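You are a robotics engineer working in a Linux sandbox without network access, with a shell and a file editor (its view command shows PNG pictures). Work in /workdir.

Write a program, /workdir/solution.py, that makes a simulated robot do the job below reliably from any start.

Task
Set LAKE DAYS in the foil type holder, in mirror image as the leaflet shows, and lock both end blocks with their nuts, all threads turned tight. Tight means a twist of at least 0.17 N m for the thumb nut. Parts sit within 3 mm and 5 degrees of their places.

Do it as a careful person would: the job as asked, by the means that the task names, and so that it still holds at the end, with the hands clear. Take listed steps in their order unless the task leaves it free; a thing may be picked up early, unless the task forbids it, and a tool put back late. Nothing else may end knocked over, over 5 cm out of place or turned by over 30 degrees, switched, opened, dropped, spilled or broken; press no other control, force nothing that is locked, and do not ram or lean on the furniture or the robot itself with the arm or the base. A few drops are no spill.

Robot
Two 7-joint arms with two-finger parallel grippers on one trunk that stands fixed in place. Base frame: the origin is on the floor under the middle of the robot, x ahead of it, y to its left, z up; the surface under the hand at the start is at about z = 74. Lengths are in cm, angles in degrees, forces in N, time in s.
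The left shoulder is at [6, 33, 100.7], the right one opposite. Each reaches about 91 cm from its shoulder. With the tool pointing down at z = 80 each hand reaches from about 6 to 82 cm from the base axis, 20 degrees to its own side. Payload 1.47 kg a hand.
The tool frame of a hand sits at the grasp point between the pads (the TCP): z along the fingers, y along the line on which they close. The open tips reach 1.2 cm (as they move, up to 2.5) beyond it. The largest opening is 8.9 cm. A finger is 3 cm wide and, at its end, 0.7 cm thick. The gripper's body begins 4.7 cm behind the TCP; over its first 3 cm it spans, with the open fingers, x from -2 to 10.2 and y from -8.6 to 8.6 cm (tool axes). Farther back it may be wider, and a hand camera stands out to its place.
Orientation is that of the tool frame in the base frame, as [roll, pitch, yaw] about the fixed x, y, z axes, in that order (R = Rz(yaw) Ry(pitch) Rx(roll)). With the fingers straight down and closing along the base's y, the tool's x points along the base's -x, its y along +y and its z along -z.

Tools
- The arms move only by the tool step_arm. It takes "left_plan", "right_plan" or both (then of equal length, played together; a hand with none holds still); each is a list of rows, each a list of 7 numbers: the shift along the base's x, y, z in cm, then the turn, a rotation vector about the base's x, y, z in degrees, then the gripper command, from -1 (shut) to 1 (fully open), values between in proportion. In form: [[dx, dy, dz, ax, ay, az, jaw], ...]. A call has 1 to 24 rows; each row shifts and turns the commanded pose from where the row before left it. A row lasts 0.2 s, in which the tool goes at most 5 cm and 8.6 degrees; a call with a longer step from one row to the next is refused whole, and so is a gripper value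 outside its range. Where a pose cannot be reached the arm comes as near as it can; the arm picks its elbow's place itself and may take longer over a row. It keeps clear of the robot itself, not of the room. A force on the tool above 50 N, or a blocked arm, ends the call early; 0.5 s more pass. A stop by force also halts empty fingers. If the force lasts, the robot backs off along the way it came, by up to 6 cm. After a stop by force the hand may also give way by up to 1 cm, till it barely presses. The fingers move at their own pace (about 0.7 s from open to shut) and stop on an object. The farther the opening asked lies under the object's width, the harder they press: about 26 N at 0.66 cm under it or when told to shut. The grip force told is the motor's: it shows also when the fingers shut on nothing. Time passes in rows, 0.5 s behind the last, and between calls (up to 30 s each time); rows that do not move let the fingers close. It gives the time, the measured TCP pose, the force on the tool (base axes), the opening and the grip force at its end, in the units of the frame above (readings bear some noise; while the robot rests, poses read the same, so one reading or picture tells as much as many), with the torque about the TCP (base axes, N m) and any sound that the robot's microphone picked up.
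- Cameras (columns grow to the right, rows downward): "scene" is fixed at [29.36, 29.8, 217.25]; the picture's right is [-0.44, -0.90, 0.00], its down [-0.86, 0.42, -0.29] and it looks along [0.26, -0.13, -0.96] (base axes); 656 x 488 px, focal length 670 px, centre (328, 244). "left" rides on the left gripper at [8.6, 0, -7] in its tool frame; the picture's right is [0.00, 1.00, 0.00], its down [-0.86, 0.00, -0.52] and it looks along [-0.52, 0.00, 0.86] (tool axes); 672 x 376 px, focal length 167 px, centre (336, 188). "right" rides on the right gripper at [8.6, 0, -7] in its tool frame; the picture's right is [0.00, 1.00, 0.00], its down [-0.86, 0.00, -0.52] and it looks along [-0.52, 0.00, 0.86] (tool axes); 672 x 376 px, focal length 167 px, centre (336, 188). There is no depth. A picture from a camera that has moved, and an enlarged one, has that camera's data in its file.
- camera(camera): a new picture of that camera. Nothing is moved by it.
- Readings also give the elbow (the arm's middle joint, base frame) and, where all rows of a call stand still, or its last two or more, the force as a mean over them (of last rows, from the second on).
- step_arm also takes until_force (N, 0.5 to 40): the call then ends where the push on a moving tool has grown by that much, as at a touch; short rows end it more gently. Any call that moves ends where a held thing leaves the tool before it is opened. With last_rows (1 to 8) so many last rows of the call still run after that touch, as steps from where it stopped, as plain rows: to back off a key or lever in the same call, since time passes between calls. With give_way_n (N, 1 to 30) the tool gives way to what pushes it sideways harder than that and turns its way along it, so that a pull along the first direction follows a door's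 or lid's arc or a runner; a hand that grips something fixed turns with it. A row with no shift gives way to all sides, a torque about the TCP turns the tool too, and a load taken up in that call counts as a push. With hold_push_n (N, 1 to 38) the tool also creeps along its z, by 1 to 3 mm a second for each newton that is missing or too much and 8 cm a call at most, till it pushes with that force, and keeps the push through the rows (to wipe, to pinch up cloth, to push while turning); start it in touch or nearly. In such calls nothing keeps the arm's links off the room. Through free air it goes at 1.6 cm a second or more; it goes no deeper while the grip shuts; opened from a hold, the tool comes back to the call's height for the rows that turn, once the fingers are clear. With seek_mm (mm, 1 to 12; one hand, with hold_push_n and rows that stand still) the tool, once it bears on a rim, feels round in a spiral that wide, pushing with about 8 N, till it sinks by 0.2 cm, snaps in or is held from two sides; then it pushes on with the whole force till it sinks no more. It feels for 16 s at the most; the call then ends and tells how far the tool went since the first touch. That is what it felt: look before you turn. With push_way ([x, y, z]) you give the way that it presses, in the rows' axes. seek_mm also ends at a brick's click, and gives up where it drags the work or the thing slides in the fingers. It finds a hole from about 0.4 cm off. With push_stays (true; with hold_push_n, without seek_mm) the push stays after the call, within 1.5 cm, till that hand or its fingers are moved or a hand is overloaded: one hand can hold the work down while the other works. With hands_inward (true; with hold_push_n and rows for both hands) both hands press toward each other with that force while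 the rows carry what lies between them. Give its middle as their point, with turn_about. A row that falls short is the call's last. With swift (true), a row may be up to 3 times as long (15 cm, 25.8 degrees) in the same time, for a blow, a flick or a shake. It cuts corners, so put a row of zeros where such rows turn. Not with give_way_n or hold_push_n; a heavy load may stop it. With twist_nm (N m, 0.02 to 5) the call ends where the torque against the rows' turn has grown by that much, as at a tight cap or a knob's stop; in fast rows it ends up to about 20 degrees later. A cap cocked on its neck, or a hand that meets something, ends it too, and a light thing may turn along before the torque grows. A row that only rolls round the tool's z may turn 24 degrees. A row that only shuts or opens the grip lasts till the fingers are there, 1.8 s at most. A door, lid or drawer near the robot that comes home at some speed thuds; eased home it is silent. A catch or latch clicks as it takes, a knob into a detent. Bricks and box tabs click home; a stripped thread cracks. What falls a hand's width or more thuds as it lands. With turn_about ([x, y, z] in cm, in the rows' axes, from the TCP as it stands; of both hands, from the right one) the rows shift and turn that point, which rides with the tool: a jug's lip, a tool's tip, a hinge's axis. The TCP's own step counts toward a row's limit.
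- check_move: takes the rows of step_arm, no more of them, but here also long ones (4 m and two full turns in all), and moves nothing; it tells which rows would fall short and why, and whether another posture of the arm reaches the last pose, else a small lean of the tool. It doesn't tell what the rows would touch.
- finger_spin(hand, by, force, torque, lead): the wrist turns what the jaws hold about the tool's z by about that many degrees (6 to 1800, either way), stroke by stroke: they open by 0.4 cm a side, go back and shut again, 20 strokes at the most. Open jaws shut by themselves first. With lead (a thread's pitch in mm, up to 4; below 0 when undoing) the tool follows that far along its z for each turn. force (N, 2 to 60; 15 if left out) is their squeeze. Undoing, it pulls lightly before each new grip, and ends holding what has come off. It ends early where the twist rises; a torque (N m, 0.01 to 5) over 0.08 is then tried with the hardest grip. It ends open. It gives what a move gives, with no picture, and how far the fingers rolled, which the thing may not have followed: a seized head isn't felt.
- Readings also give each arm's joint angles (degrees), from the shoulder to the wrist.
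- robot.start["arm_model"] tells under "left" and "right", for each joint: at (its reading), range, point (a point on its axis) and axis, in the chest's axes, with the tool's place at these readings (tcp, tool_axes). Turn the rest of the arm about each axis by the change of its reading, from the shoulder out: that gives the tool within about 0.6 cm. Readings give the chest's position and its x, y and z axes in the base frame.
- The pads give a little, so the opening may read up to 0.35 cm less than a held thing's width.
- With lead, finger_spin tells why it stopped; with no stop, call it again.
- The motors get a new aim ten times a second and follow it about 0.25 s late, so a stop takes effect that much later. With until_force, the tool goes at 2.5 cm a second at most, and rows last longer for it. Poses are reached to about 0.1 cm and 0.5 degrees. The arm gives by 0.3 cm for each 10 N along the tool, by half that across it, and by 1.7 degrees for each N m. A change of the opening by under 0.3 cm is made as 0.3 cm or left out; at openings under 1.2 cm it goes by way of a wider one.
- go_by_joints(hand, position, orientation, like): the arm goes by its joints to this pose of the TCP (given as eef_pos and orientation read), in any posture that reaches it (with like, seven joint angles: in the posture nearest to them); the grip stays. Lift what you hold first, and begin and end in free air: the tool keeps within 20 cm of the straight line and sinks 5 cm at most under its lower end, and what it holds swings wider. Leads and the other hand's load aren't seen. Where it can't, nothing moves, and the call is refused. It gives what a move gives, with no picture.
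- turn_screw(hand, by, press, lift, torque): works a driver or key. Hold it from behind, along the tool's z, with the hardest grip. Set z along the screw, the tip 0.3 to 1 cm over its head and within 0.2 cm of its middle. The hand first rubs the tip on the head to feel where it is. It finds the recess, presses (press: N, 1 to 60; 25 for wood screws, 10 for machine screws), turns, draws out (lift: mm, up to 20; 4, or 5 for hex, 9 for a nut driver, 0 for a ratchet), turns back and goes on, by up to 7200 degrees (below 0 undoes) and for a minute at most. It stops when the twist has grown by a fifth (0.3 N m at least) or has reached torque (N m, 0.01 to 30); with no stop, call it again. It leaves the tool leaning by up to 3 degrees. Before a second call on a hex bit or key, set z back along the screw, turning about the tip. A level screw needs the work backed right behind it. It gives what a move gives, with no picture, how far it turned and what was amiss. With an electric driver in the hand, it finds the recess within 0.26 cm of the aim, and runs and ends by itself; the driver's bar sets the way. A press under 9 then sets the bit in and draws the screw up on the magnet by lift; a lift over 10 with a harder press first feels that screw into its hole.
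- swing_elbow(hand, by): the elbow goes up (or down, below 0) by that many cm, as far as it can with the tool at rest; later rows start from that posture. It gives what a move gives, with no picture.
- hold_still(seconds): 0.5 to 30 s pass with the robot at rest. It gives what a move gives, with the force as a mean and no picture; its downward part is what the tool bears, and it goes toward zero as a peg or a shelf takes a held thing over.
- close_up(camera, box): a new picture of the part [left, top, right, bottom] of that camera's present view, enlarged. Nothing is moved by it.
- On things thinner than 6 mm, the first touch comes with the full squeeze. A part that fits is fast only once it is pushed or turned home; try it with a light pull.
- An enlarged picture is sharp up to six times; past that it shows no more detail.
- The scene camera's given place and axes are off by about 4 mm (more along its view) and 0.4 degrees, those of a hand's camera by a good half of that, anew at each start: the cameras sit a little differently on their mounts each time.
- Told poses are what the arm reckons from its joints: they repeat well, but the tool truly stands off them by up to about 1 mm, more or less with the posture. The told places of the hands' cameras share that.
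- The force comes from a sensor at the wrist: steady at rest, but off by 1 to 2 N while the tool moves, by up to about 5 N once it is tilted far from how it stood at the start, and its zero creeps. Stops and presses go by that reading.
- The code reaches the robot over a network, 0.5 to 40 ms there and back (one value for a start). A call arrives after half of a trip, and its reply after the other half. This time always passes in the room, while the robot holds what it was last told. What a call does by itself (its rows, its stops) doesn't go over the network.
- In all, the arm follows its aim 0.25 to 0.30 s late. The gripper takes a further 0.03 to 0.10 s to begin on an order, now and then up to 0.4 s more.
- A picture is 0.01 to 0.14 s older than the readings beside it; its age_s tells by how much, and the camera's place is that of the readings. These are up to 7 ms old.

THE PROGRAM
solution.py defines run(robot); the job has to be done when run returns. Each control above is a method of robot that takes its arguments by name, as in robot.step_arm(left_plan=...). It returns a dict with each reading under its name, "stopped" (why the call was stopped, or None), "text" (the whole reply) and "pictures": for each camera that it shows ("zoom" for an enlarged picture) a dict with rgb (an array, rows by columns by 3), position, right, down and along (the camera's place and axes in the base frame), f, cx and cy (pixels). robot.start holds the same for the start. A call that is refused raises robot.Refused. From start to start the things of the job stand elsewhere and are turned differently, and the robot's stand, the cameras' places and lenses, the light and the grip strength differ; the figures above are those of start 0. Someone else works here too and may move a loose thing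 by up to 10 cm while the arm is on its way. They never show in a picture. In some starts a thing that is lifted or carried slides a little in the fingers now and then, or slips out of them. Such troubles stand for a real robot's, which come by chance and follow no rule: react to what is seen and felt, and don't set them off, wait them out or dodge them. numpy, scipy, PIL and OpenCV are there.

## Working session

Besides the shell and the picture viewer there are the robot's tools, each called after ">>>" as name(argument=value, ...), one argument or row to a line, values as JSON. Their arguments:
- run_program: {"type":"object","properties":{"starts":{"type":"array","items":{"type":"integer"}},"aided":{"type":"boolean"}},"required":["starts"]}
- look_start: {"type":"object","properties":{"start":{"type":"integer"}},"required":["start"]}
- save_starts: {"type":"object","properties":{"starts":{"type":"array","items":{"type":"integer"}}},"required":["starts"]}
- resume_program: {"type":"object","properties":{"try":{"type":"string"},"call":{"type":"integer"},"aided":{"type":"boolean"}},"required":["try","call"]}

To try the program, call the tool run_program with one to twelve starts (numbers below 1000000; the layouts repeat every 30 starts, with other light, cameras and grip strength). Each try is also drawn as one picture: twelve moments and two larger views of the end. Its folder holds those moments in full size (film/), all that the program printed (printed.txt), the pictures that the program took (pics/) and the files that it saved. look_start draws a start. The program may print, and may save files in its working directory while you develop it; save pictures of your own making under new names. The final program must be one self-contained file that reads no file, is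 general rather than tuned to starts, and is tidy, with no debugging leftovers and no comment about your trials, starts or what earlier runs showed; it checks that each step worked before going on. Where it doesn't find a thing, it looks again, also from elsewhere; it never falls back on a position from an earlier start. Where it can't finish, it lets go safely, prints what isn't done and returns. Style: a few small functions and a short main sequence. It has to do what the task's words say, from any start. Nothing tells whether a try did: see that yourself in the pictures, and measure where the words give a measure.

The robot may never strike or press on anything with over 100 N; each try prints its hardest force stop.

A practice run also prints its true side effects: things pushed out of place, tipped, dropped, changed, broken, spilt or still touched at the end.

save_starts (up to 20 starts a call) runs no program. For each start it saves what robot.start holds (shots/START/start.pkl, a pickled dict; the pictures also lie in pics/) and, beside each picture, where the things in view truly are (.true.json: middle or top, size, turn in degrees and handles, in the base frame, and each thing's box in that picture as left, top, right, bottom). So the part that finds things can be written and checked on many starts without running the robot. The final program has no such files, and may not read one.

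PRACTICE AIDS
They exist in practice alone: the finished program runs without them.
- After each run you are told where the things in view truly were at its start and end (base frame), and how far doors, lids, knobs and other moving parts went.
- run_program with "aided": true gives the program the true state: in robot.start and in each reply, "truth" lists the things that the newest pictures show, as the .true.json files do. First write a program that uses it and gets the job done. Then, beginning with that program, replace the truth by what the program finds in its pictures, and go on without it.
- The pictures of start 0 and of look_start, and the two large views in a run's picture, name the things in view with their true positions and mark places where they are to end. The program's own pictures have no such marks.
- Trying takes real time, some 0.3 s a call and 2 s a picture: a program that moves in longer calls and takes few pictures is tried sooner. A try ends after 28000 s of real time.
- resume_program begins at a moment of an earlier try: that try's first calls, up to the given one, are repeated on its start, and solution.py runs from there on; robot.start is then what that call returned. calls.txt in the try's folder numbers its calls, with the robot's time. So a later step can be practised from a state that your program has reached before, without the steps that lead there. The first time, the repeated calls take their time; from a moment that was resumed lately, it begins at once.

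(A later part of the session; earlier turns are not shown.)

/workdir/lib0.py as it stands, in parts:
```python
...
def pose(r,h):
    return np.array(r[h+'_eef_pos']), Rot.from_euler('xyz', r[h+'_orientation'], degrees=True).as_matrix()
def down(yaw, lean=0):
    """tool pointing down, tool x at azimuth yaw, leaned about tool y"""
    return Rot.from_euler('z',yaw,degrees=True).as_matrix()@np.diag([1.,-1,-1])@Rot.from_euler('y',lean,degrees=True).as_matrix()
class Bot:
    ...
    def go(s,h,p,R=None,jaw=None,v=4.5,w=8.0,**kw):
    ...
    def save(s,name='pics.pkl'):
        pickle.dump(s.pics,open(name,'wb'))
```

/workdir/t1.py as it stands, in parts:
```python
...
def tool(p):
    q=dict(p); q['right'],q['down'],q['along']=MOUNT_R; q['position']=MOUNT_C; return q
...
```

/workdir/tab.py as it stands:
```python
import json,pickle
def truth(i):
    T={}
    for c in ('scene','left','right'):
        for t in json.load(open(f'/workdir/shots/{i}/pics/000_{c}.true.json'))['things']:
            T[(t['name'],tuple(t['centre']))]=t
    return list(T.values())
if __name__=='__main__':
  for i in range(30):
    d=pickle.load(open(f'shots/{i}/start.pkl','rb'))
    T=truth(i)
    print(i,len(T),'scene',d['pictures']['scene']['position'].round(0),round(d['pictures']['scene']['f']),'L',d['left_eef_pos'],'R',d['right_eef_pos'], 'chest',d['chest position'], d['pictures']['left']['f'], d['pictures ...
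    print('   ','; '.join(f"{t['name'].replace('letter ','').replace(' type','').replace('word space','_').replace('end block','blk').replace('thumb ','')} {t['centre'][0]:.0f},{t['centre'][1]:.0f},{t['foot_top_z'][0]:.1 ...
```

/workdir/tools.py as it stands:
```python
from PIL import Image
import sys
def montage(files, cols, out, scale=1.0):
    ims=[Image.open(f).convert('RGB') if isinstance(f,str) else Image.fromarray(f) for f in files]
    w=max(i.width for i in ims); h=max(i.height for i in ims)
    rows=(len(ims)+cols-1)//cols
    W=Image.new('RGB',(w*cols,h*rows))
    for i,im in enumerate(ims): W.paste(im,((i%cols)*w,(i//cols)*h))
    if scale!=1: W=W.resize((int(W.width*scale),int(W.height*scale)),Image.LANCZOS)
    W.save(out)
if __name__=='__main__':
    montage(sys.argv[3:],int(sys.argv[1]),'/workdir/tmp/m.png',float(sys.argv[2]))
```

```bash
cd /workdir
cat > t2.py <<'EOF'
import pickle,numpy as np,cv2
from tab import truth
from tools import montage
def origin(i):
    b=[t['centre'] for t in truth(i) if t['name']=='end block']
    return np.array([b[0][0]-12.5,(b[0][1]+b[1][1])/2-1.1,76.8])
def proj(p,X):
    A=np.array([p['right'],p['down'],p['along']]); d=(X-p['position'])@A.T
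    return np.stack([p['cx']-.5+p['f']*d[...,0]/d[...,2],p['cy']-.5+p['f']*d[...,1]/d[...,2]],-1)
if __name__=='__main__':
  ims=[]
  for i,z in ((5,75.2),(10,74)):
    p=pickle.load(open(f'shots/{i}/start.pkl','rb'))['pictures']['scene']; O=origin(i); print(O)
    u,v=np.meshgrid(np.arange(1400)*.1,np.arange(900)*.1)
    X=np.stack([O[0]+45-v,O[1]+70-u,u*0+z],-1); uv=proj(p,X).astype(np.float32)
    im=cv2.remap(p['rgb'],uv[...,0],uv[...,1],cv2.INTER_CUBIC); im[::50,::4]=(0,255,0); im[::4,::50]=(0,255,0); im[450,::2]=255; im[::2,700]=255
    ims.append(im)
  montage(ims,1,'tmp/m.png')
  # leaflet corners
  from scipy.optimize import least_squares
  obs={1:[(423,31),(607,152),(512,262),(366,153)],2:[(1001-656,19),(1210-656,131),(1132-656,250),(960-656,149)],4:[(178,558-488),(254,649-488),(157,813-488),(42,687-488)],5:[(865-656,511-488),(1077-656,522-488),(1053-656,645-488),(885-656,636-488)],0:[(160,85),(355,6),(381,127),(213,198)]}
  obs[4]=[obs[4][3],obs[4][0],obs[4][1],obs[4][2]]
  for k in range(4):
    f=lambda X:np.concatenate([proj(pickle.load(open(f'shots/{i}/start.pkl','rb'))['pictures']['scene'],X+origin(i))-obs[i][k] for i in obs])
    s=least_squares(f,[30,0,10]); print(s.x.round(1),abs(s.fun).max())
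  print({tuple(origin(i).round(2)) for i in range(30)})
EOF
python3 t2.py
```

```text
[60.  -6.5 76.8]
[60.  -1.5 76.8]
[39.4 21.  23.9] 4.182688790740826
[ 39.3 -21.3  24. ] 4.422309680089768
[ 21.9 -20.9   3.8] 9.04190796056973
[24.1 20.9 -2.3] 3.69620626310126
{(np.float64(60.0), np.float64(-1.5), np.float64(76.8)), (np.float64(65.0), np.float64(8.5), np.float64(76.8)), (np.float64(65.0), np.float64(-1.5), np.float64(76.8)), (np.float64(65.0), np.float64(-6.5), np.float64(76.8)), (np.float64(60.0), np.float64(3.5), np.float64(76.8)), (np.float64(60.0), np.float64(-6.5), np.float64(76.8)), (np.float64(60.0), np.float64(-11.5), np.float64(76.8)), (np.float64(65.0), np.float64(3.5), np.float64(76.8))}
```

View /workdir/tmp/m.png

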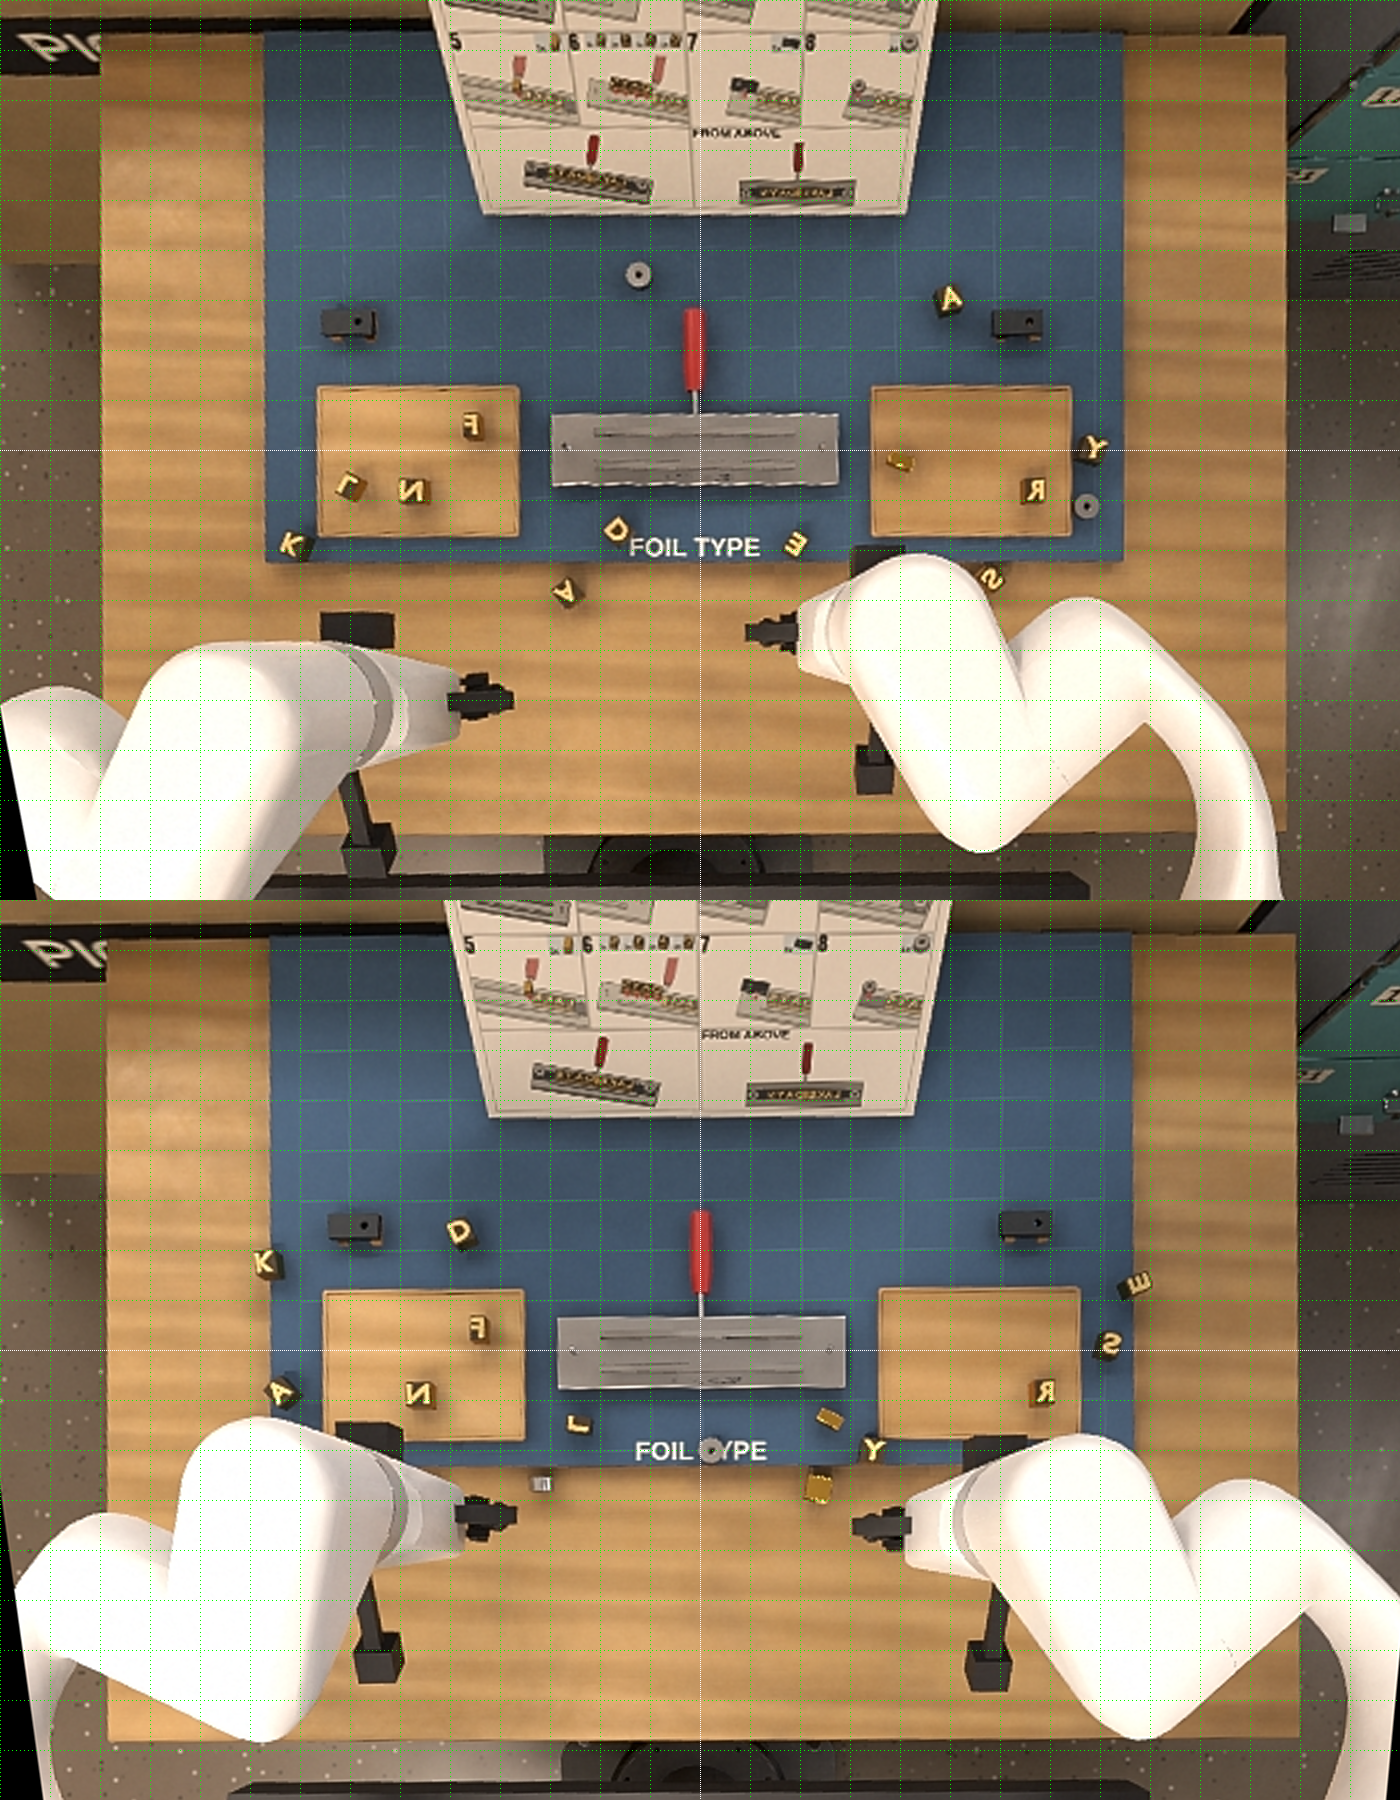

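```bash
cd /workdir
cat lib0.py > solution.py; cat >> solution.py <<'EOF'
def run(robot):
    b=Bot(robot); b.verbose=True
    h='right'
    b.go('left',[35,50,105])
    b.go(h,[45,-10,95],down(90),jaw=-0.45)
    def shot():
        b.r=robot.hold_still(seconds=0.8)
        P,R=pose(b.r,h); pic=robot.start['pictures']['scene']; d=P-12*R[:,2]-pic['position']
        u=pic['cx']+pic['f']*d@pic['right']/(d@pic['along']); v=pic['cy']+pic['f']*d@pic['down']/(d@pic['along'])
        z=robot.close_up(camera='scene',box=[int(u-130),int(v-97),int(u+130),int(v+97)])['pictures']['zoom']
        b.pics=getattr(b,'pics',[])+[dict(z,tcp=P,R=R)]; print(b.r['right_joint angles'],b.r['right_elbow'])
    for lean in (30,55):
        b.go(h,[45,-5,90],down(90,lean)); print(b.r['right_joint angles'],b.r['right_elbow'])
    b.go(h,[45,5,95],down(90,90)); shot()
    R=down(90,90)@Rot.from_euler('z',90,degrees=True).as_matrix()
    b.go(h,[45,5,95],R); shot()
    b.go(h,[45,5,95],down(90,90),jaw=1); shot()
    b.save()
EOF
```

```text
(no output)
```

>>> run_program(
  starts=[8],
)

```text
start 8: the program ran to its end; ended at 20 s after 13 calls; force stops 0; side effects: none; picture: runs/009_start8/film.png
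truly, at the start (base frame, cm): letter l type middle [63.6, 38.7, 76.4], turned -120.0 degrees; letter a type middle [47.5, -26.9, 75.8], turned 128.0 degrees; letter k type middle [68.2, 23.7, 76.4], turned 59.0 degrees; letter e type middle [64.6, -25.2, 76.8], turned 143.0 degrees; word space middle [51.9, -4.7, 76.2], turned -165.0 degrees; letter d type middle [50.7, 37.2, 76.4], turned -144.0 degrees; letter a type middle [49.3, 26.9, 76.4], turned -81.0 degrees; letter y type middle [67.9, -42.5, 76.4], turned -31.0 degrees; letter s type middle [75.1, -41.1, 76.4], turned -176.0 degrees; end block middle [72.5, -33.4, 76.5], turned -90.0 degrees; end block middle [72.5, 32.6, 76.5], turned -90.0 degrees; thumb nut middle [48.2, -15.7, 75.3], turned 32.0 degrees; thumb nut middle [72.2, 39.9, 75.8], turned 70.0 degrees; letter n type middle [55.8, 26.0, 76.8], turned -90.0 degrees; letter f type middle [62.2, 20.2, 76.8], turned -90.0 degrees; type holder middle [65.2, -1.5, 77.0], turned -90.0 degrees
truly, at the end (base frame, cm): letter l type middle [63.6, 38.7, 76.4], turned -120.0 degrees; letter a type middle [47.5, -26.9, 75.8], turned 128.0 degrees; letter k type middle [68.2, 23.7, 76.4], turned 59.0 degrees; letter e type middle [64.6, -25.2, 76.8], turned 143.0 degrees; word space middle [51.9, -4.7, 76.2], turned -165.0 degrees; letter d type middle [50.7, 37.2, 76.4], turned -144.0 degrees; letter a type middle [49.3, 26.9, 76.4], turned -81.0 degrees; letter y type middle [67.9, -42.5, 76.4], turned -31.0 degrees; letter s type middle [75.1, -41.1, 76.4], turned -176.0 degrees; end block middle [72.5, -33.4, 76.5], turned -90.0 degrees; end block middle [72.5, 32.6, 76.5], turned -90.0 degrees; thumb nut middle [48.2, -15.7, 75.3], turned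 32.0 degrees; thumb nut middle [72.2, 39.9, 75.8], turned 70.0 degrees; type holder middle [65.2, -1.5, 77.0], turned -90.0 degrees; letter f type middle [62.2, 20.2, 76.8], turned -90.0 degrees; letter n type middle [55.8, 26.0, 76.8], turned -90.0 degrees
l t 2.8 [35.05, 49.87, 105.07] [-180.0, 0.0, -179.9] F [0.1, -0.1, -0.1] gap 8.88 None
r t 5.9 [45.04, -9.95, 94.93] [179.9, -0.1, 89.9] F [-0.3, 0.1, -0.4] gap 2.48 None
r t 7.3 [44.95, -5.03, 90.06] [-179.9, -29.7, 89.9] F [-0.9, 1.6, 0.1] gap 2.48 None
[75.1, 0.2, -47.7, 133.7, 43.5, 40.1, -95.1] [10.71, -30.49, 130.0]
r t 8.6 [45.06, -4.9, 89.98] [179.9, -55.3, 90.2] F [-0.6, 3.0, 0.1] gap 2.48 None
[72.3, 6.7, -56.0, 136.4, 80.9, 58.3, -131.8] [12.1, -28.3, 129.52]
r t 10.2 [44.98, 4.91, 95.06] [169.8, -89.7, 100.3] F [-0.7, 3.7, 0.1] gap 2.48 None
[63.0, 22.9, -44.8, 133.3, 115.4, 92.4, -146.5] [15.98, -21.49, 126.29]
r t 14.5 [44.99, 4.98, 95.01] [-90.1, -0.2, -0.2] F [-1.3, 3.7, -0.3] gap 2.48 None
[57.4, 20.9, -38.6, 133.3, 114.3, 90.0, -57.7] [16.51, -22.7, 126.6]
r t 18.8 [44.97, 5.0, 94.98] [153.7, -90.0, 116.5] F [-1.1, 3.8, -0.2] gap 8.84 None
[63.0, 23.1, -44.8, 133.3, 115.6, 92.9, -146.4] [16.1, -21.42, 126.21]
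```

```bash
cd /workdir; cat > t3.py <<'EOF'
import pickle,numpy as np,cv2,glob
from t2 import proj
from tools import montage
P=pickle.load(open(sorted(glob.glob('runs/*_start8/pics.pkl'))[-1],'rb'))
ims=[]
for p,ax in zip(P,(1,0,1)):
    u,v=np.meshgrid(np.arange(700)*.05,np.arange(520)*.05)
    X=p['tcp']+(4-u)[...,None]*p['R'][:,2]+(13-v)[...,None]*p['R'][:,ax]; uv=proj(p,X).astype(np.float32)
    im=cv2.remap(p['rgb'],uv[...,0],uv[...,1],cv2.INTER_CUBIC); im[20::40,::4]=(0,255,0); im[::4,::40]=(0,255,0); im[260,::2]=(255,0,0); im[::2,80]=(255,0,0)
    ims.append(im)
montage(ims,2,'tmp/m.png')
EOF
python3 t3.py
```

```text
(no output)
```

View /workdir/tmp/m.png

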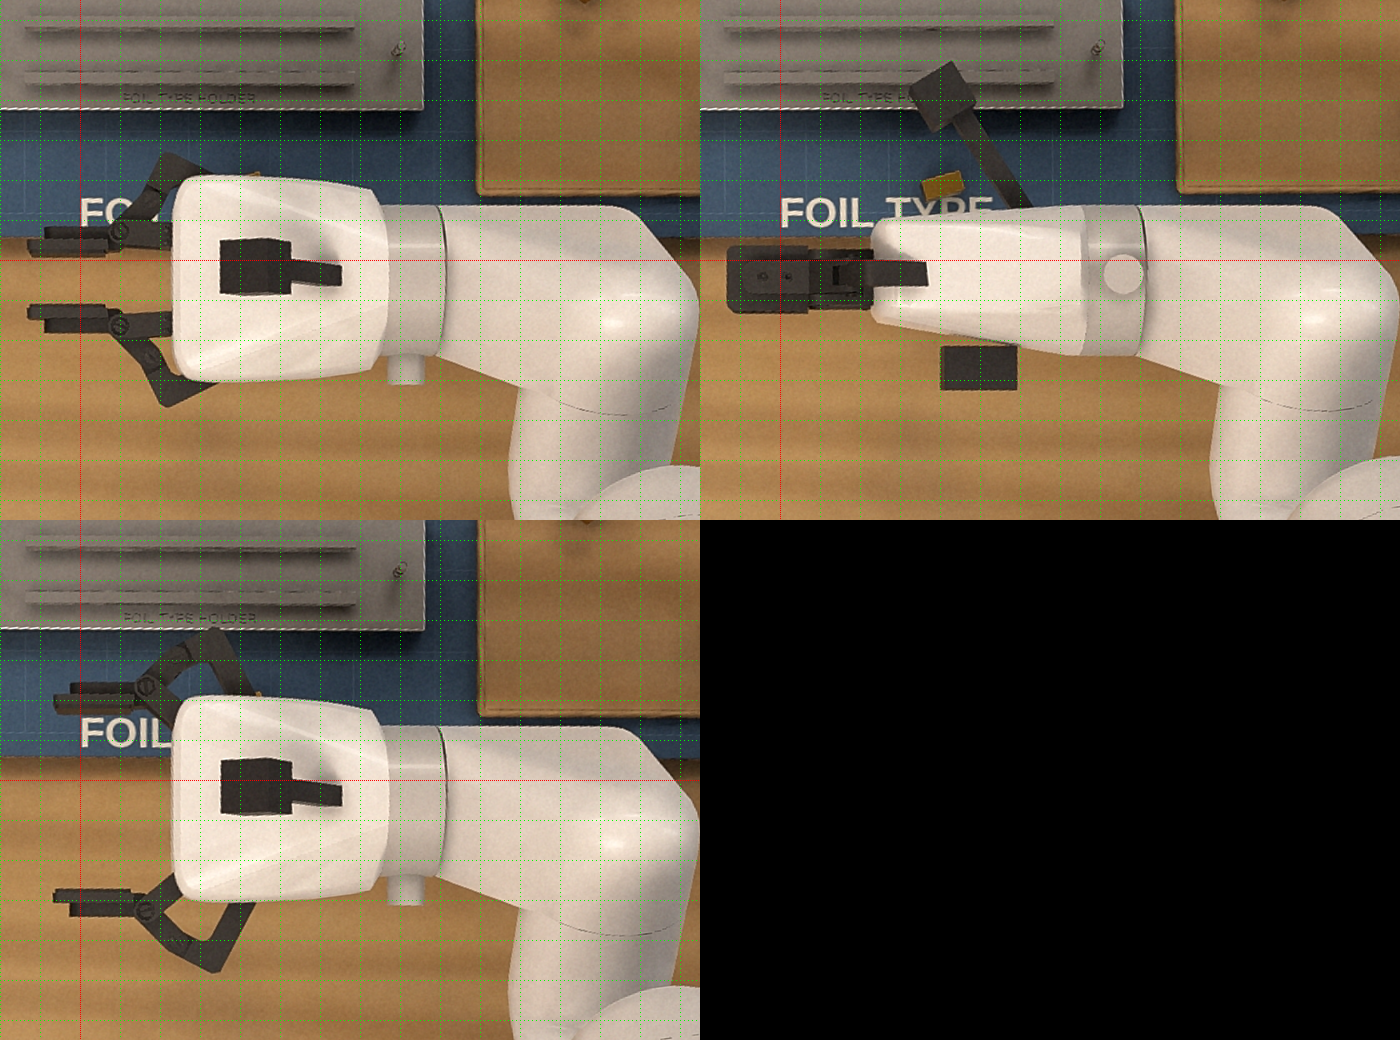

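```bash
cd /workdir
mkdir -p src; cat > src/a_base.py <<'EOF'
"""Set LAKE DAYS in the foil type holder and lock both end blocks with their nuts.

Lengths are in cm and angles in degrees; poses are 4x4 matrices in the robot's base frame.
The holder's frame has its origin in the middle of the plate's top, x along the row to the
robot's right, y toward the handle and z up. A type that is set has the same axes.
"""
from dataclasses import dataclass, field
from functools import lru_cache
from itertools import product

import cv2
import numpy as np
from scipy.optimize import least_squares
from scipy.spatial.transform import Rotation

# ---------------------------------------------------------------- the things of the job

SIZES = {
    'L': (1.6, 2.4, 2.4), 'A': (2.2, 2.4, 2.4), 'K': (2.0, 2.4, 2.4), 'E': (1.8, 2.4, 2.4),
    'D': (2.2, 2.4, 2.4), 'Y': (2.4, 2.4, 2.4), 'S': (1.8, 2.4, 2.4), 'N': (2.4, 2.4, 2.4),
    'R': (2.0, 2.4, 2.4), 'F': (1.5, 2.4, 2.4), 'space': (1.2, 2.4, 2.0),
    'block': (5.0, 2.4, 1.0), 'nut': (2.4, 2.4, 1.3), 'unknown': (2.8, 2.8, 2.8),
}
ROW = ['L', 'A', 'K', 'E', 'space', 'D', 'A', 'Y', 'S']
PLATE = (14.12, 3.46)
STUD_X, STUD_TOP = 12.47, 2.1
HOLE_X = 1.05
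TABLE_Z, MAT_Z, TRAY_Z = -2.8, -1.6, -1.2
NOMINAL_TABLE_Z = 74.0
# Boxes in the holder's frame, as x0, x1, y0, y1, top; later ones lie on earlier ones.
TABLE = (-59.5, 59.5, -38.5, 41.5, TABLE_Z)
MAT = (-43.0, 43.0, -11.2, 41.5, MAT_Z)
TRAYS = [(-37.6, -17.6, -8.7, 6.3, -0.8), (17.6, 37.6, -8.7, 6.3, -0.8)]
TRAY_FLOORS = [(x0 + .5, x1 - .5, y0 + .5, y1 - .5, TRAY_Z) for x0, x1, y0, y1, _ in TRAYS]
HOLDER = [(-14.15, 14.15, -3.5, 3.5, 0.0), (-9.9, 9.9, 1.25, 2.05, 0.8), (-9.9, 9.9, -2.05, -1.25, 0.8),
          (-0.35, 0.35, 3.5, 6.0, -0.3), (-1.1, 1.1, 5.8, 14.0, 0.5)]
STUDS = [(x - .3, x + .3, -.3, .3, STUD_TOP) for x in (-STUD_X, STUD_X)]
LEAFLET_HALF_WIDTH, LEAFLET_FOOT, LEAFLET_SLOPE = 21.5, 23.0, 1.6

# ---------------------------------------------------------------- geometry

UP = np.array([0.0, 0.0, 1.0])


class Trouble(Exception):
    """A step could not be done."""


def frame(rotation=np.eye(3), origin=(0, 0, 0)):
    rotation, origin = np.asarray(rotation, float), np.asarray(origin, float)
    pose = np.zeros(np.broadcast_shapes(rotation.shape[:-2], origin.shape[:-1]) + (4, 4))
    pose[..., :3, :3], pose[..., :3, 3], pose[..., 3, 3] = rotation, origin, 1
    return pose


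def shift(x=0.0, y=0.0, z=0.0):
    return frame(origin=np.stack(np.broadcast_arrays(x, y, z), -1))


def spin(rotvec):
    rotvec = np.asarray(rotvec, float)
    matrices = Rotation.from_rotvec(rotvec.reshape(-1, 3), degrees=True).as_matrix()
    return frame(matrices.reshape(rotvec.shape[:-1] + (3, 3)))


def turn(axis, degrees):
    return spin(np.multiply.outer(degrees, np.eye(3)['xyz'.index(axis)]))


def moved(pose, by):
    return frame(origin=by) @ pose


def apply(pose, points):
    return points @ np.swapaxes(pose[..., :3, :3], -1, -2) + pose[..., None, :3, 3]


def inv(pose):
    return np.linalg.inv(pose)


def unit(vectors):
    return vectors / np.maximum(np.linalg.norm(vectors, axis=-1, keepdims=True), 1e-9)


def dot(a, b):
    return (a * b).sum(-1)


def rotvec_between(a, b):
    """The turn from pose a to pose b, about the base's axes."""
    return Rotation.from_matrix(b[..., :3, :3] @ np.swapaxes(a[..., :3, :3], -1, -2)).as_rotvec(degrees=True)


def angle_between(a, b):
    trace = (a[..., :3, :3] * b[..., :3, :3]).sum((-1, -2))
    return np.degrees(np.arccos(np.clip((trace - 1) / 2, -1, 1)))


def distance(a, b):
    return np.linalg.norm(a[..., :3, 3] - b[..., :3, 3], axis=-1)


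def tipped_to(direction):
    """The shortest turn that takes the vertical to this direction."""
    axis = np.cross(UP, direction)
    return spin(unit(axis) * np.degrees(np.arctan2(np.linalg.norm(axis, axis=-1), direction[..., 2]))[..., None])


def heading(pose):
    """The pose's turn about its own z, once that axis is set upright."""
    level = inv(tipped_to(pose[:3, 2])) @ pose
    return np.degrees(np.arctan2(level[1, 0], level[0, 0]))


def grid(*axes):
    return np.stack(np.meshgrid(*axes, indexing='ij'), -1).reshape(-1, len(axes))


def steps(limit, step):
    """Evenly spaced values from -limit to limit, with zero among them."""
    count = int(round(limit / step))
    return np.arange(-count, count + 1) * step


def corners(size):
    return grid(*[(-s / 2, s / 2) for s in size])


@dataclass(eq=False)
class Piece:
    kind: str
    pose: np.ndarray
    score: float = 0.0
    is_set: bool = False

    @property
    def place(self):
        return self.pose[:3, 3]


class Bench:
    """The holder's pose, the furniture round it and the pieces known so far."""
    CELL, LOW, SHAPE = 0.1, np.array([-75.0, -60.0]), (1200, 1500)

    def __init__(self, holder):
        self.holder = holder
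        self.pieces = []
        self.furniture = np.full(self.SHAPE, -30.0, np.float32)
        for x0, x1, y0, y1, top in [TABLE, MAT] + TRAYS + TRAY_FLOORS + HOLDER + STUDS:
            (c0, r0), (c1, r1) = self.cells(np.array([[x0, y0], [x1, y1]]))
            self.furniture[r0:r1 + 1, c0:c1 + 1] = top
        x, y = (np.arange(n) * self.CELL + low for n, low in zip(self.SHAPE[::-1], self.LOW))
        leaflet = np.minimum(MAT_Z + (y - LEAFLET_FOOT) * LEAFLET_SLOPE, 26.0)
        self.furniture[np.ix_(y > LEAFLET_FOOT, abs(x) < LEAFLET_HALF_WIDTH)] = leaflet[y > LEAFLET_FOOT, None]
        self.furniture[y > TABLE[3]] = 30.0

    def cells(self, local):
        cells = np.rint((local[..., :2] - self.LOW) / self.CELL).astype(np.int32)
        return np.clip(cells, 0, np.array(self.SHAPE[::-1], np.int32) - 1)

    def local(self, points):
        return (points - self.holder[:3, 3]) @ self.holder[:3, :3]

    def world(self, points):
        return np.asarray(points, float) @ self.holder[:3, :3].T + self.holder[:3, 3]

    def height(self, points, relief=None):
        """The height of the surface under or over these points."""
        cells = self.cells(self.local(points))
        return (self.furniture if relief is None else relief)[cells[..., 1], cells[..., 0]] + self.holder[2, 3]

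    def relief(self, without=None, margin=0.15):
        """A height map of the furniture and the pieces, widened by the margin."""
        relief = self.furniture.copy()
        for piece in self.pieces:
            if piece is not without:
                points = self.local(apply(piece.pose, corners(SIZES[piece.kind])))
                patch = cv2.fillConvexPoly(np.zeros(self.SHAPE, np.uint8), cv2.convexHull(self.cells(points)), 1) > 0
                relief[patch] = np.maximum(relief[patch], points[:, 2].max())
        size = 2 * int(round(margin / self.CELL)) + 1
        return cv2.dilate(relief, np.ones((size, size), np.uint8))


EOF
cat > src/b_arm.py <<'EOF'
# ---------------------------------------------------------------- the arms

FULL_GAP, FINGER_HALF_WIDTH, FINGER_THICKNESS = 8.88, 1.6, 0.685
UPPER_ARM, FOREARM, FOREARM_BEND, WRIST_OFFSET, WRIST_TO_TCP = 29.77, 35.12, 12.75, 7.6, 24.7
MAX_STRETCH = 64.3
TOOL_DOWN = turn('x', 180)


def tip_reach(gap):
    """How far the fingertips stand beyond the TCP at this opening."""
    return float(np.interp(gap, [0, 2.4, 4.0, 5.8, 7.4, FULL_GAP], [2.46, 2.51, 2.41, 2.14, 1.75, 1.25]))


def gripper_boxes(gap):
    """The fingers and the rest of the hand, as pairs of opposite corners in the tool's frame."""
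    y, z = gap / 2, tip_reach(gap)
    finger = np.array([[(-FINGER_HALF_WIDTH, y, z - 4.1), (FINGER_HALF_WIDTH, y + FINGER_THICKNESS, z)],
                       [(-1.1, y + FINGER_THICKNESS, z - 4.1), (1.1, y + 1.3, z - 0.85)]])
    linkage = np.array([[(-1.2, y + 0.2, z - 7.2), (1.2, y + 2.8, z - 4.1)],
                        [(-1.0, y + 2.8, z - 9.0), (1.0, y + 5.1, z - 5.8)]])
    body = np.array([[(-2.3, -5.2, -8.0), (2.3, 5.2, -4.6)], [(-3.8, -6.2, -18.0), (3.8, 5.2, -8.0)],
                     [(-5.5, -2.8, -12.0), (-3.8, 2.8, -8.0)], [(-4.0, -4.0, -30.0), (4.0, 4.0, -18.0)]])
    mirror = np.array([1, -1, 1])
    return np.vstack([finger, finger * mirror]), np.vstack([linkage, linkage * mirror, body])


def box_surface(low, high, spacing):
    low, high = np.minimum(low, high), np.maximum(low, high)
    points = grid(*[np.linspace(a, b, int(np.ceil((b - a) / spacing)) + 1) for a, b in zip(low, high)])
    return points[(np.isclose(points, low) | np.isclose(points, high)).any(1)]


@lru_cache(maxsize=None)
def gripper_points(gap):
    """Points on the fingers, and points on the rest of the hand with its camera."""
    fingers, rest = gripper_boxes(gap)
    camera = np.array([[(7.4, -1.4, -9.8), (10.2, 1.4, -6.5)], [(9.5, -1.4, -9.8), (10.9, 1.4, -8.0)]])
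    near = np.vstack([box_surface(*box, 0.55) for box in fingers])
    far = np.vstack([box_surface(*box, 2.0) for box in np.vstack([rest, camera])])
    return near[near[:, 2] > tip_reach(gap) - 3.0], far[(far[:, 2] > -12.1) | (far[:, 2] < -29) | (abs(far[:, 0]) > 3.7)]


def gap_to_jaw(gap):
    return float(np.clip(2 * gap / FULL_GAP - 1, -1, 1))


def line(start, end, step=4.5, angle=8.0):
    """Poses on the straight way from start to end, without the start."""
    rotvec = rotvec_between(start, end)
    count = max(1, int(np.ceil(max(distance(start, end) / step, np.linalg.norm(rotvec) / angle))))
    part = np.arange(1, count + 1)[:, None] / count
    poses = spin(part * rotvec) @ start
    poses[:, :3, 3] = start[:3, 3] + part * (end[:3, 3] - start[:3, 3])
    return list(poses)


def swing(start, end, extra):
    """Poses from start to end that blend the tool's lean and its roll, rolling by extra more."""
    leans = [rotvec_between(np.eye(4), tipped_to(-pose[:3, 2])) for pose in (start, end)]
    first, last = (heading(pose @ TOOL_DOWN) for pose in (start, end))
    roll = (last - first + 180) % 360 - 180 + extra
    count = int(np.ceil(max(distance(start, end) / 4.2, np.hypot(roll, np.linalg.norm(leans[1] - leans[0])) / 7.5, 1)))
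    part = np.linspace(0, 1, count + 1)[:, None]
    poses = spin(leans[0] + part * (leans[1] - leans[0])) @ turn('z', first + part[:, 0] * roll) @ TOOL_DOWN
    poses[:, :3, 3] = start[:3, 3] + part * (end[:3, 3] - start[:3, 3])
    return poses


class Arm:
    """One arm: its commanded pose, its last readings and what it can reach."""

    def __init__(self, robot, side):
        self.robot, self.side = robot, side
        model = robot.start['arm_model'][side]
        self.shoulder = np.add(robot.start['chest position'], model['point'][0])
        self.roll_sign = np.sign(np.dot(model['axis'][6], model['tool_axes'][2]))
        self.reading = robot.start
        self.aim = self.pose
        self.jaw = 1.0
        self.mount_error = np.eye(4)
        self.holder = None
        self.parked = False

    @property
    def pose(self):
        rotation = Rotation.from_euler('xyz', self.reading[self.side + '_orientation'], degrees=True)
        return frame(rotation.as_matrix(), self.reading[self.side + '_eef_pos'])

    @property
    def gap(self):
        return self.reading[self.side + '_finger_gap']

    @property
    def force(self):
        return np.array(self.reading[self.side + '_ft_force'])

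    @property
    def roll(self):
        return self.roll_sign * self.reading[self.side + '_joint angles'][6]

    def play(self, poses, **options):
        """Lead the tool through these poses. Returns why it was stopped, or None."""
        self.parked = False
        for first in range(0, len(poses), 24):
            way = np.array([self.aim] + list(poses[first:first + 24]))
            rows = np.c_[np.diff(way[:, :3, 3], axis=0), rotvec_between(way[:-1], way[1:]), [self.jaw] * (len(way) - 1)]
            self.reading = self.robot.step_arm(**{self.side + '_plan': rows.tolist()}, **options)
            self.aim = self.pose if self.reading['stopped'] else way[-1]
            if self.reading['stopped']:
                return self.reading['stopped']
        return None

    def set_gap(self, gap):
        self.jaw = gap_to_jaw(gap)
        self.play([self.aim])

    def rest(self, seconds=0.5):
        self.reading = self.robot.hold_still(seconds=seconds)

    def posture(self, poses):
        """With the elbow up: the wrist's place, the stretch, the wrist's bend and the last joint's angle."""
        along = poses[..., :3, 2]
        flange = poses[..., :3, 3] - WRIST_TO_TCP * along
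        forearm = unit(flange - self.shoulder)
        for _ in range(4):
            outward = unit(forearm - dot(forearm, along)[..., None] * along)
            wrist = flange - WRIST_OFFSET * outward
            stretch = np.linalg.norm(wrist - self.shoulder, axis=-1)
            ahead = unit(wrist - self.shoulder)
            cosine = (FOREARM ** 2 + stretch ** 2 - UPPER_ARM ** 2) / (2 * FOREARM * stretch)
            droop = (np.arccos(np.clip(cosine, -1, 1)) + np.radians(FOREARM_BEND))[..., None]
            forearm = np.cos(droop) * ahead - np.sin(droop) * unit(UP - ahead[..., 2:] * ahead)
        bend = np.degrees(np.arccos(np.clip(dot(forearm, along), -1, 1)))
        roll = np.degrees(np.arctan2(dot(np.cross(outward, poses[..., :3, 0]), along), dot(outward, poses[..., :3, 0])))
        return wrist, stretch, bend, roll

    def reaches(self, poses, spare=0.0):
        wrist, stretch, bend, roll = self.posture(poses)
        return ((stretch < MAX_STRETCH - spare) & (stretch > 24) & (bend > 25) & (bend < 150) & (abs(roll) < 160)
                & (wrist[..., 2] > NOMINAL_TABLE_Z + 12))

    def travel(self, bench, goal, gap=None, load=None, first=()):
        """Go through the first poses, then over everything on the bench to the goal, and come to rest."""
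        start = first[-1] if len(first) else self.aim
        points = np.vstack(gripper_points(round(self.gap, 1)) + (() if load is None else (load,)))
        relief = np.maximum(bench.relief(margin=1.0), STUD_TOP + 0.3)

        def lifted(way):
            world = apply(way, points)
            return moved(way, np.maximum((bench.height(world, relief) + 1.2 - world[..., 2]).max(-1), 0)[:, None] * UP)

        def cost(way):
            roll = np.unwrap(self.posture(way)[3], period=360)
            roll += 360 * np.round((self.roll - roll[0]) / 360)
            return len(way) + 10 * np.maximum(abs(roll[1:]) - 172, 0).sum() + np.ptp(way[:, 2, 3])

        ends = lifted(np.array([start, goal]))
        way = min((lifted(swing(*ends, extra)) for extra in (0, 360, -360)), key=cost)
        poses = list(first) + ([way[0]] if distance(start, way[0]) > 0.05 else []) + list(way[1:])
        rows = [pose for a, b in zip([self.aim] + poses, poses) for pose in line(a, b, 4.9, 8.5)]
        rows += line(rows[-1], goal, 2.0) + [goal]
        if gap is not None and not len(first):
            self.jaw = gap_to_jaw(gap)
        stopped = self.play(rows)
        if gap is not None and self.jaw != gap_to_jaw(gap):
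            self.set_gap(gap)
        return not stopped and distance(self.pose, goal) < 0.6 and angle_between(self.pose, goal) < 3


EOF
cat > src/c_cam.py <<'EOF'
# ---------------------------------------------------------------- pictures

CAMERA_MOUNT = frame(np.array([[0, 1, 0], [-0.8559, 0, -0.5172], [-0.5172, 0, 0.8559]]).T, (8.57, 0, -7.1))
HAND_F, HAND_SIZE = 167.1, np.array([672, 376])


def hidden_by_hand(points, gap):
    """Which of these points, given in the tool's frame, the hand hides from its own camera."""
    eye = CAMERA_MOUNT[:3, 3]
    rays = points - eye
    rays = np.where(abs(rays) < 1e-6, 1e-6, rays)
    hidden = np.zeros(points.shape[:-1], bool)
    fingers, rest = gripper_boxes(gap)
    for box in np.vstack([fingers, rest[:5]]):
        a, b = ((corner - eye) / rays for corner in box)
        enter, leave = np.minimum(a, b).max(-1), np.maximum(a, b).min(-1)
        hidden |= (enter < leave) & (enter > 0) & (enter < 0.98)
    return hidden


def hand_pixels(points):
    """Where points in the tool's frame show in the hand camera's whole picture."""
    local = (points - CAMERA_MOUNT[:3, 3]) @ CAMERA_MOUNT[:3, :3]
    return HAND_F * local[..., :2] / np.maximum(local[..., 2:], 1e-3) + HAND_SIZE / 2


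class View:
    """A picture with its camera's pose and, for a hand's camera, the hand's pose and opening."""

    def __init__(self, picture, mount_error=None, gap=None):
        told = frame(np.array([picture['right'], picture['down'], picture['along']]).T, picture['position'])
        self.tool = None if mount_error is None else told @ inv(CAMERA_MOUNT)
        self.camera = told if mount_error is None else told @ mount_error
        self.gap = gap
        self.f, self.centre = picture['f'], np.array([picture['cx'], picture['cy']]) - 0.5
        self.image = cv2.GaussianBlur(picture['rgb'].astype(np.float32), (0, 0), 0.7)
        self.size = np.array(self.image.shape[1::-1])

    @property
    def eye(self):
        return self.camera[:3, 3]

    def project(self, points):
        local = (points - self.eye) @ self.camera[:3, :3]
        return self.f * local[..., :2] / np.maximum(local[..., 2:], 1e-3) + self.centre

    def pixel_size(self, point):
        return dot(point - self.eye, self.camera[:3, 2]) / self.f

    def frames(self, points):
        pixels = self.project(points)
        return ((pixels > 1) & (pixels < self.size - 2)).all(-1)

    def shows(self, points):
        shown = self.frames(points)
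        if self.gap is not None:
            shown[shown] = ~hidden_by_hand((points[shown] - self.tool[:3, 3]) @ self.tool[:3, :3], self.gap)
        return shown

    def sample(self, pixels, image=None):
        """The picture's values at these pixel places."""
        image = self.image if image is None else image
        flat = pixels.reshape(-1, 2)
        padded = np.zeros((len(flat) // 1024 + 1, 1024, 2), np.float32)
        padded.reshape(-1, 2)[:len(flat)] = np.clip(flat, -1, 4000)
        values = cv2.remap(image, padded, None, cv2.INTER_LINEAR, borderMode=cv2.BORDER_REPLICATE)
        return values.reshape((-1,) + image.shape[2:])[:len(flat)].reshape(pixels.shape[:-1] + image.shape[2:])


def take_tile(arm, middle, zoom):
    """An enlarged picture of the hand camera's view round this pixel."""
    half = HAND_SIZE / zoom / 2
    middle = np.clip(middle, half, HAND_SIZE - half)
    box = [int(round(v)) for v in (*(middle - half), *(middle + half))]
    return View(arm.robot.close_up(camera=arm.side, box=box)['pictures']['zoom'], arm.mount_error, arm.gap)


def take_view(arm, point, radius=3.0):
    """An enlarged picture from where the hand is that takes in this much round the point."""
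    around = apply(inv(arm.pose), point + radius * np.vstack([np.eye(3), -np.eye(3)]) * (1, 1, 0.6))
    low, high = hand_pixels(around).min(0), hand_pixels(around).max(0)
    return take_tile(arm, (low + high) / 2, float(np.clip((HAND_SIZE / (high - low)).min(), 1.5, 6)))


@dataclass
class Outline:
    """Points on a thing's edges, in its own frame.

    Each has the edge's direction and the normals of the two faces that meet there. Where the sign is
    1 or -1, the picture gets brighter or darker across the edge in the direction given by across.
    """
    points: np.ndarray = field(default_factory=lambda: np.zeros((0, 3)))
    along: np.ndarray = field(default_factory=lambda: np.zeros((0, 3)))
    across: np.ndarray = field(default_factory=lambda: np.zeros((0, 3)))
    faces: np.ndarray = field(default_factory=lambda: np.zeros((0, 2, 3)))
    sign: np.ndarray = field(default_factory=lambda: np.zeros(0))

    def add(self, start, end, faces=(UP, UP), sign=0, spacing=0.15):
        """Add a straight edge; across points to its right, seen from its first face."""
        start, end = np.asarray(start, float), np.asarray(end, float)
        count = max(1, int(round(np.linalg.norm(end - start) / spacing)))
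        along = unit(end - start)
        self.points = np.vstack([self.points, start + (np.arange(count)[:, None] + 0.5) / count * (end - start)])
        self.along = np.vstack([self.along, [along] * count])
        self.across = np.vstack([self.across, [np.cross(along, faces[0])] * count])
        self.faces = np.vstack([self.faces, [faces] * count])
        self.sign = np.r_[self.sign, [sign] * count]

    def add_loop(self, points, **options):
        for start, end in zip(points, np.roll(points, -1, 0)):
            self.add(start, end, **options)


def edge_probes(view, outline, pose):
    """The outline's points that the view shows: their indices, pixels and normals in the picture."""
    points = apply(pose, outline.points)
    facing = dot(outline.faces @ pose[:3, :3].T, unit(view.eye - points)[:, None]).max(1)
    index = np.flatnonzero((facing > np.where(outline.sign == 0, 0.05, 0.25)) & view.shows(points))
    pixels = view.project(points[index])
    along, across = (view.project(points[index] + 0.01 * way[index] @ pose[:3, :3].T) - pixels
                     for way in (outline.along, outline.across))
    normals = unit(along[:, ::-1] * (1, -1))
    return index, pixels, normals * np.where(dot(normals, across) < 0, -1, 1)[:, None]


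def find_edges(view, outline, pose, radius):
    """Search across each shown edge point for the edge in the picture.

    Returns the indices, the places found, the normals and how clear each edge is, from 0 to 1.
    """
    index, pixels, normals = edge_probes(view, outline, pose)
    if not len(index):
        return index, pixels, normals, np.zeros(0)
    scale = view.pixel_size(apply(pose, outline.points[index]))
    reach = np.maximum(radius / scale, 1.5)
    offsets = steps(min(reach.max(), 40) + 2, 0.5)
    sideways = normals[:, None, None, ::-1] * (1, -1) * np.array([-1.5, 0, 1.5])[:, None]
    strips = pixels[:, None, None] + offsets[:, None, None] * normals[:, None, None] + sideways
    profile = np.log(view.sample(strips).mean(2) + 25)
    slope, offsets = profile[:, 4:] - profile[:, :-4], offsets[2:-2]
    sign = outline.sign[index, None]
    contrast = np.where(sign == 0, np.linalg.norm(slope, axis=-1) / 1.7, sign * slope[..., :2].mean(-1)).clip(0)
    before, peak, after = contrast[:, :-2], contrast[:, 1:-1], contrast[:, 2:]
    clear = peak / (peak + np.where(sign == 0, 0.06, 0.2))
    nearness = offsets[1:-1] / reach[:, None]
    merit = clear * (peak >= before) * (peak > after) * np.exp(-nearness ** 2) * (abs(nearness) <= 1)
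    best = (np.arange(len(index)), merit.argmax(1))
    found = offsets[1:-1][best[1]] + 0.25 * (before - after)[best] / np.minimum((before - 2 * peak + after)[best], -1e-6)
    return index, pixels + found.clip(-45, 45)[:, None] * normals, normals, np.where(merit[best] > 0, clear[best], 0)


def track(views, outline, pose, freedom, radii=(0.3, 0.2, 0.12, 0.07), axes=np.eye(4)):
    """Fit the outline to the views' edges, starting from this pose.

    freedom gives how far the pose may be off: three shifts and three turns along the given axes, 0 where fixed.
    """
    freedom = np.asarray(freedom, float)
    free = freedom > 0
    pivot = frame(axes[:3, :3], pose[:3, 3])

    def posed(values):
        change = np.zeros(6)
        change[free] = values * freedom[free]
        return pivot @ frame(origin=change[:3]) @ spin(change[3:]) @ inv(pivot) @ pose

    def misses(values, matches):
        trial = posed(values)
        return np.concatenate([dot(view.project(apply(trial, outline.points[index])) - pixels, normals)
                               * view.pixel_size(apply(pose, outline.points[index]))
                               for view, (index, pixels, normals, _) in zip(views, matches)])

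    values = np.zeros(free.sum())
    for radius in radii:
        matches = [find_edges(view, outline, posed(values), radius) for view in views]
        clear = np.concatenate([match[3] for match in matches]) ** 2
        miss = misses(values, matches)
        slopes = np.array([misses(values + 0.01 * way, matches) - miss for way in np.eye(len(values))]).T / 0.01
        step = np.zeros(len(values))
        for width in radius * np.array([1, 0.6, 0.4, 0.3, 0.3]):
            weight = clear / (1 + ((miss + slopes @ step) / width) ** 2) / EDGE_NOISE ** 2
            step = -np.linalg.solve(slopes.T * weight @ slopes + np.eye(len(values)), slopes.T * weight @ miss + values)
        values = values + step
    return posed(values)


def support(views, outline, pose, radius=0.06):
    """How clearly the views show the outline at this pose, from 0 to 1."""
    clear = np.concatenate([find_edges(view, outline, pose, radius)[3] for view in views])
    return clear.sum() / max(len(clear), 20)


EDGE_NOISE = 0.06


def finger_outline(gap):
    """The fingers' outer edges and tips as their camera sees them, in the tool's frame."""
    outline = Outline()
    outer, tip = (gap / 2 + FINGER_THICKNESS if gap else 0.6), tip_reach(gap)
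    for side in (1, -1):
        faces = (side * np.eye(3)[0], np.eye(3)[0])
        outline.add((FINGER_HALF_WIDTH, side * outer, tip - 0.6), (FINGER_HALF_WIDTH, side * outer, tip - 1.9), faces, -1, 0.05)
        outline.add((1.49, outer * side - 0.22 * side - 0.15, tip - 0.19), (1.49, outer * side - 0.22 * side + 0.15, tip - 0.19),
                    (UP, np.eye(3)[0]), 0, 0.015)
    return outline


EOF
cat > mk.sh <<'EOF'
#!/bin/bash
# usage: mk.sh [test main]  -> solution.py
cd /workdir; cat src/[a-y]_*.py ${1:-src/z_main.py} > solution.py
cat src/[a-y]_*.py > core.py
EOF
chmod +x mk.sh; ./mk.sh /dev/null; python3 - <<'EOF'
import pickle, numpy as np
from core import *
np.set_printoptions(suppress=True,precision=2,linewidth=200)
class Fake: start=pickle.load(open('shots/1/start.pkl','rb'))
arms={s:Arm(Fake,s) for s in ('left','right')}
P=pickle.load(open('runs/006_start1/pics.pkl','rb'))
for p in P[5:30:3]+P[35::4]:
    a=arms[p['hand']]; w,st,b,r=a.posture(frame(p['R'],p['tcp']))
    print(p['hand'],round(st,1),round(b),round(r),'| j4 %.0f j6 %.0f j7 %.0f'%(p['joints'][3],p['joints'][5],p['joints'][6]*a.roll_sign))
print(arms['right'].posture(shift(45,-5,90)@turn('z',90)@TOOL_DOWN@turn('y',55)))
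print([len(x) for x in gripper_points(3.5)])
EOF
```

```text
right 58.1 68 -148 | j4 76 j6 68 j7 -148
right 64.3 81 -159 | j4 38 j6 81 j7 -159
right 57.3 61 -111 | j4 79 j6 61 j7 -116
right 58.0 61 -65 | j4 76 j6 62 j7 -73
right 56.8 43 -88 | j4 81 j6 43 j7 -88
right 58.0 62 -22 | j4 76 j6 65 j7 -32
right 52.9 58 25 | j4 93 j6 61 j7 11
right 56.8 59 112 | j4 79 j6 68 j7 92
right 60.1 60 109 | j4 65 j6 70 j7 97
left 54.7 64 154 | j4 88 j6 66 j7 166
left 62.0 72 164 | j4 57 j6 74 j7 173
left 54.0 59 78 | j4 89 j6 64 j7 96
left 54.6 43 96 | j4 86 j6 53 j7 106
left 55.2 58 27 | j4 84 j6 66 j7 49
left 54.2 58 -65 | j4 87 j6 73 j7 -37
left 57.4 58 -103 | j4 75 j6 80 j7 -84
(array([ 39.28, -22.36, 108.26]), np.float64(35.75725063176739), np.float64(53.11569034085342), np.float64(-131.15735318459994))
[304, 426]
```

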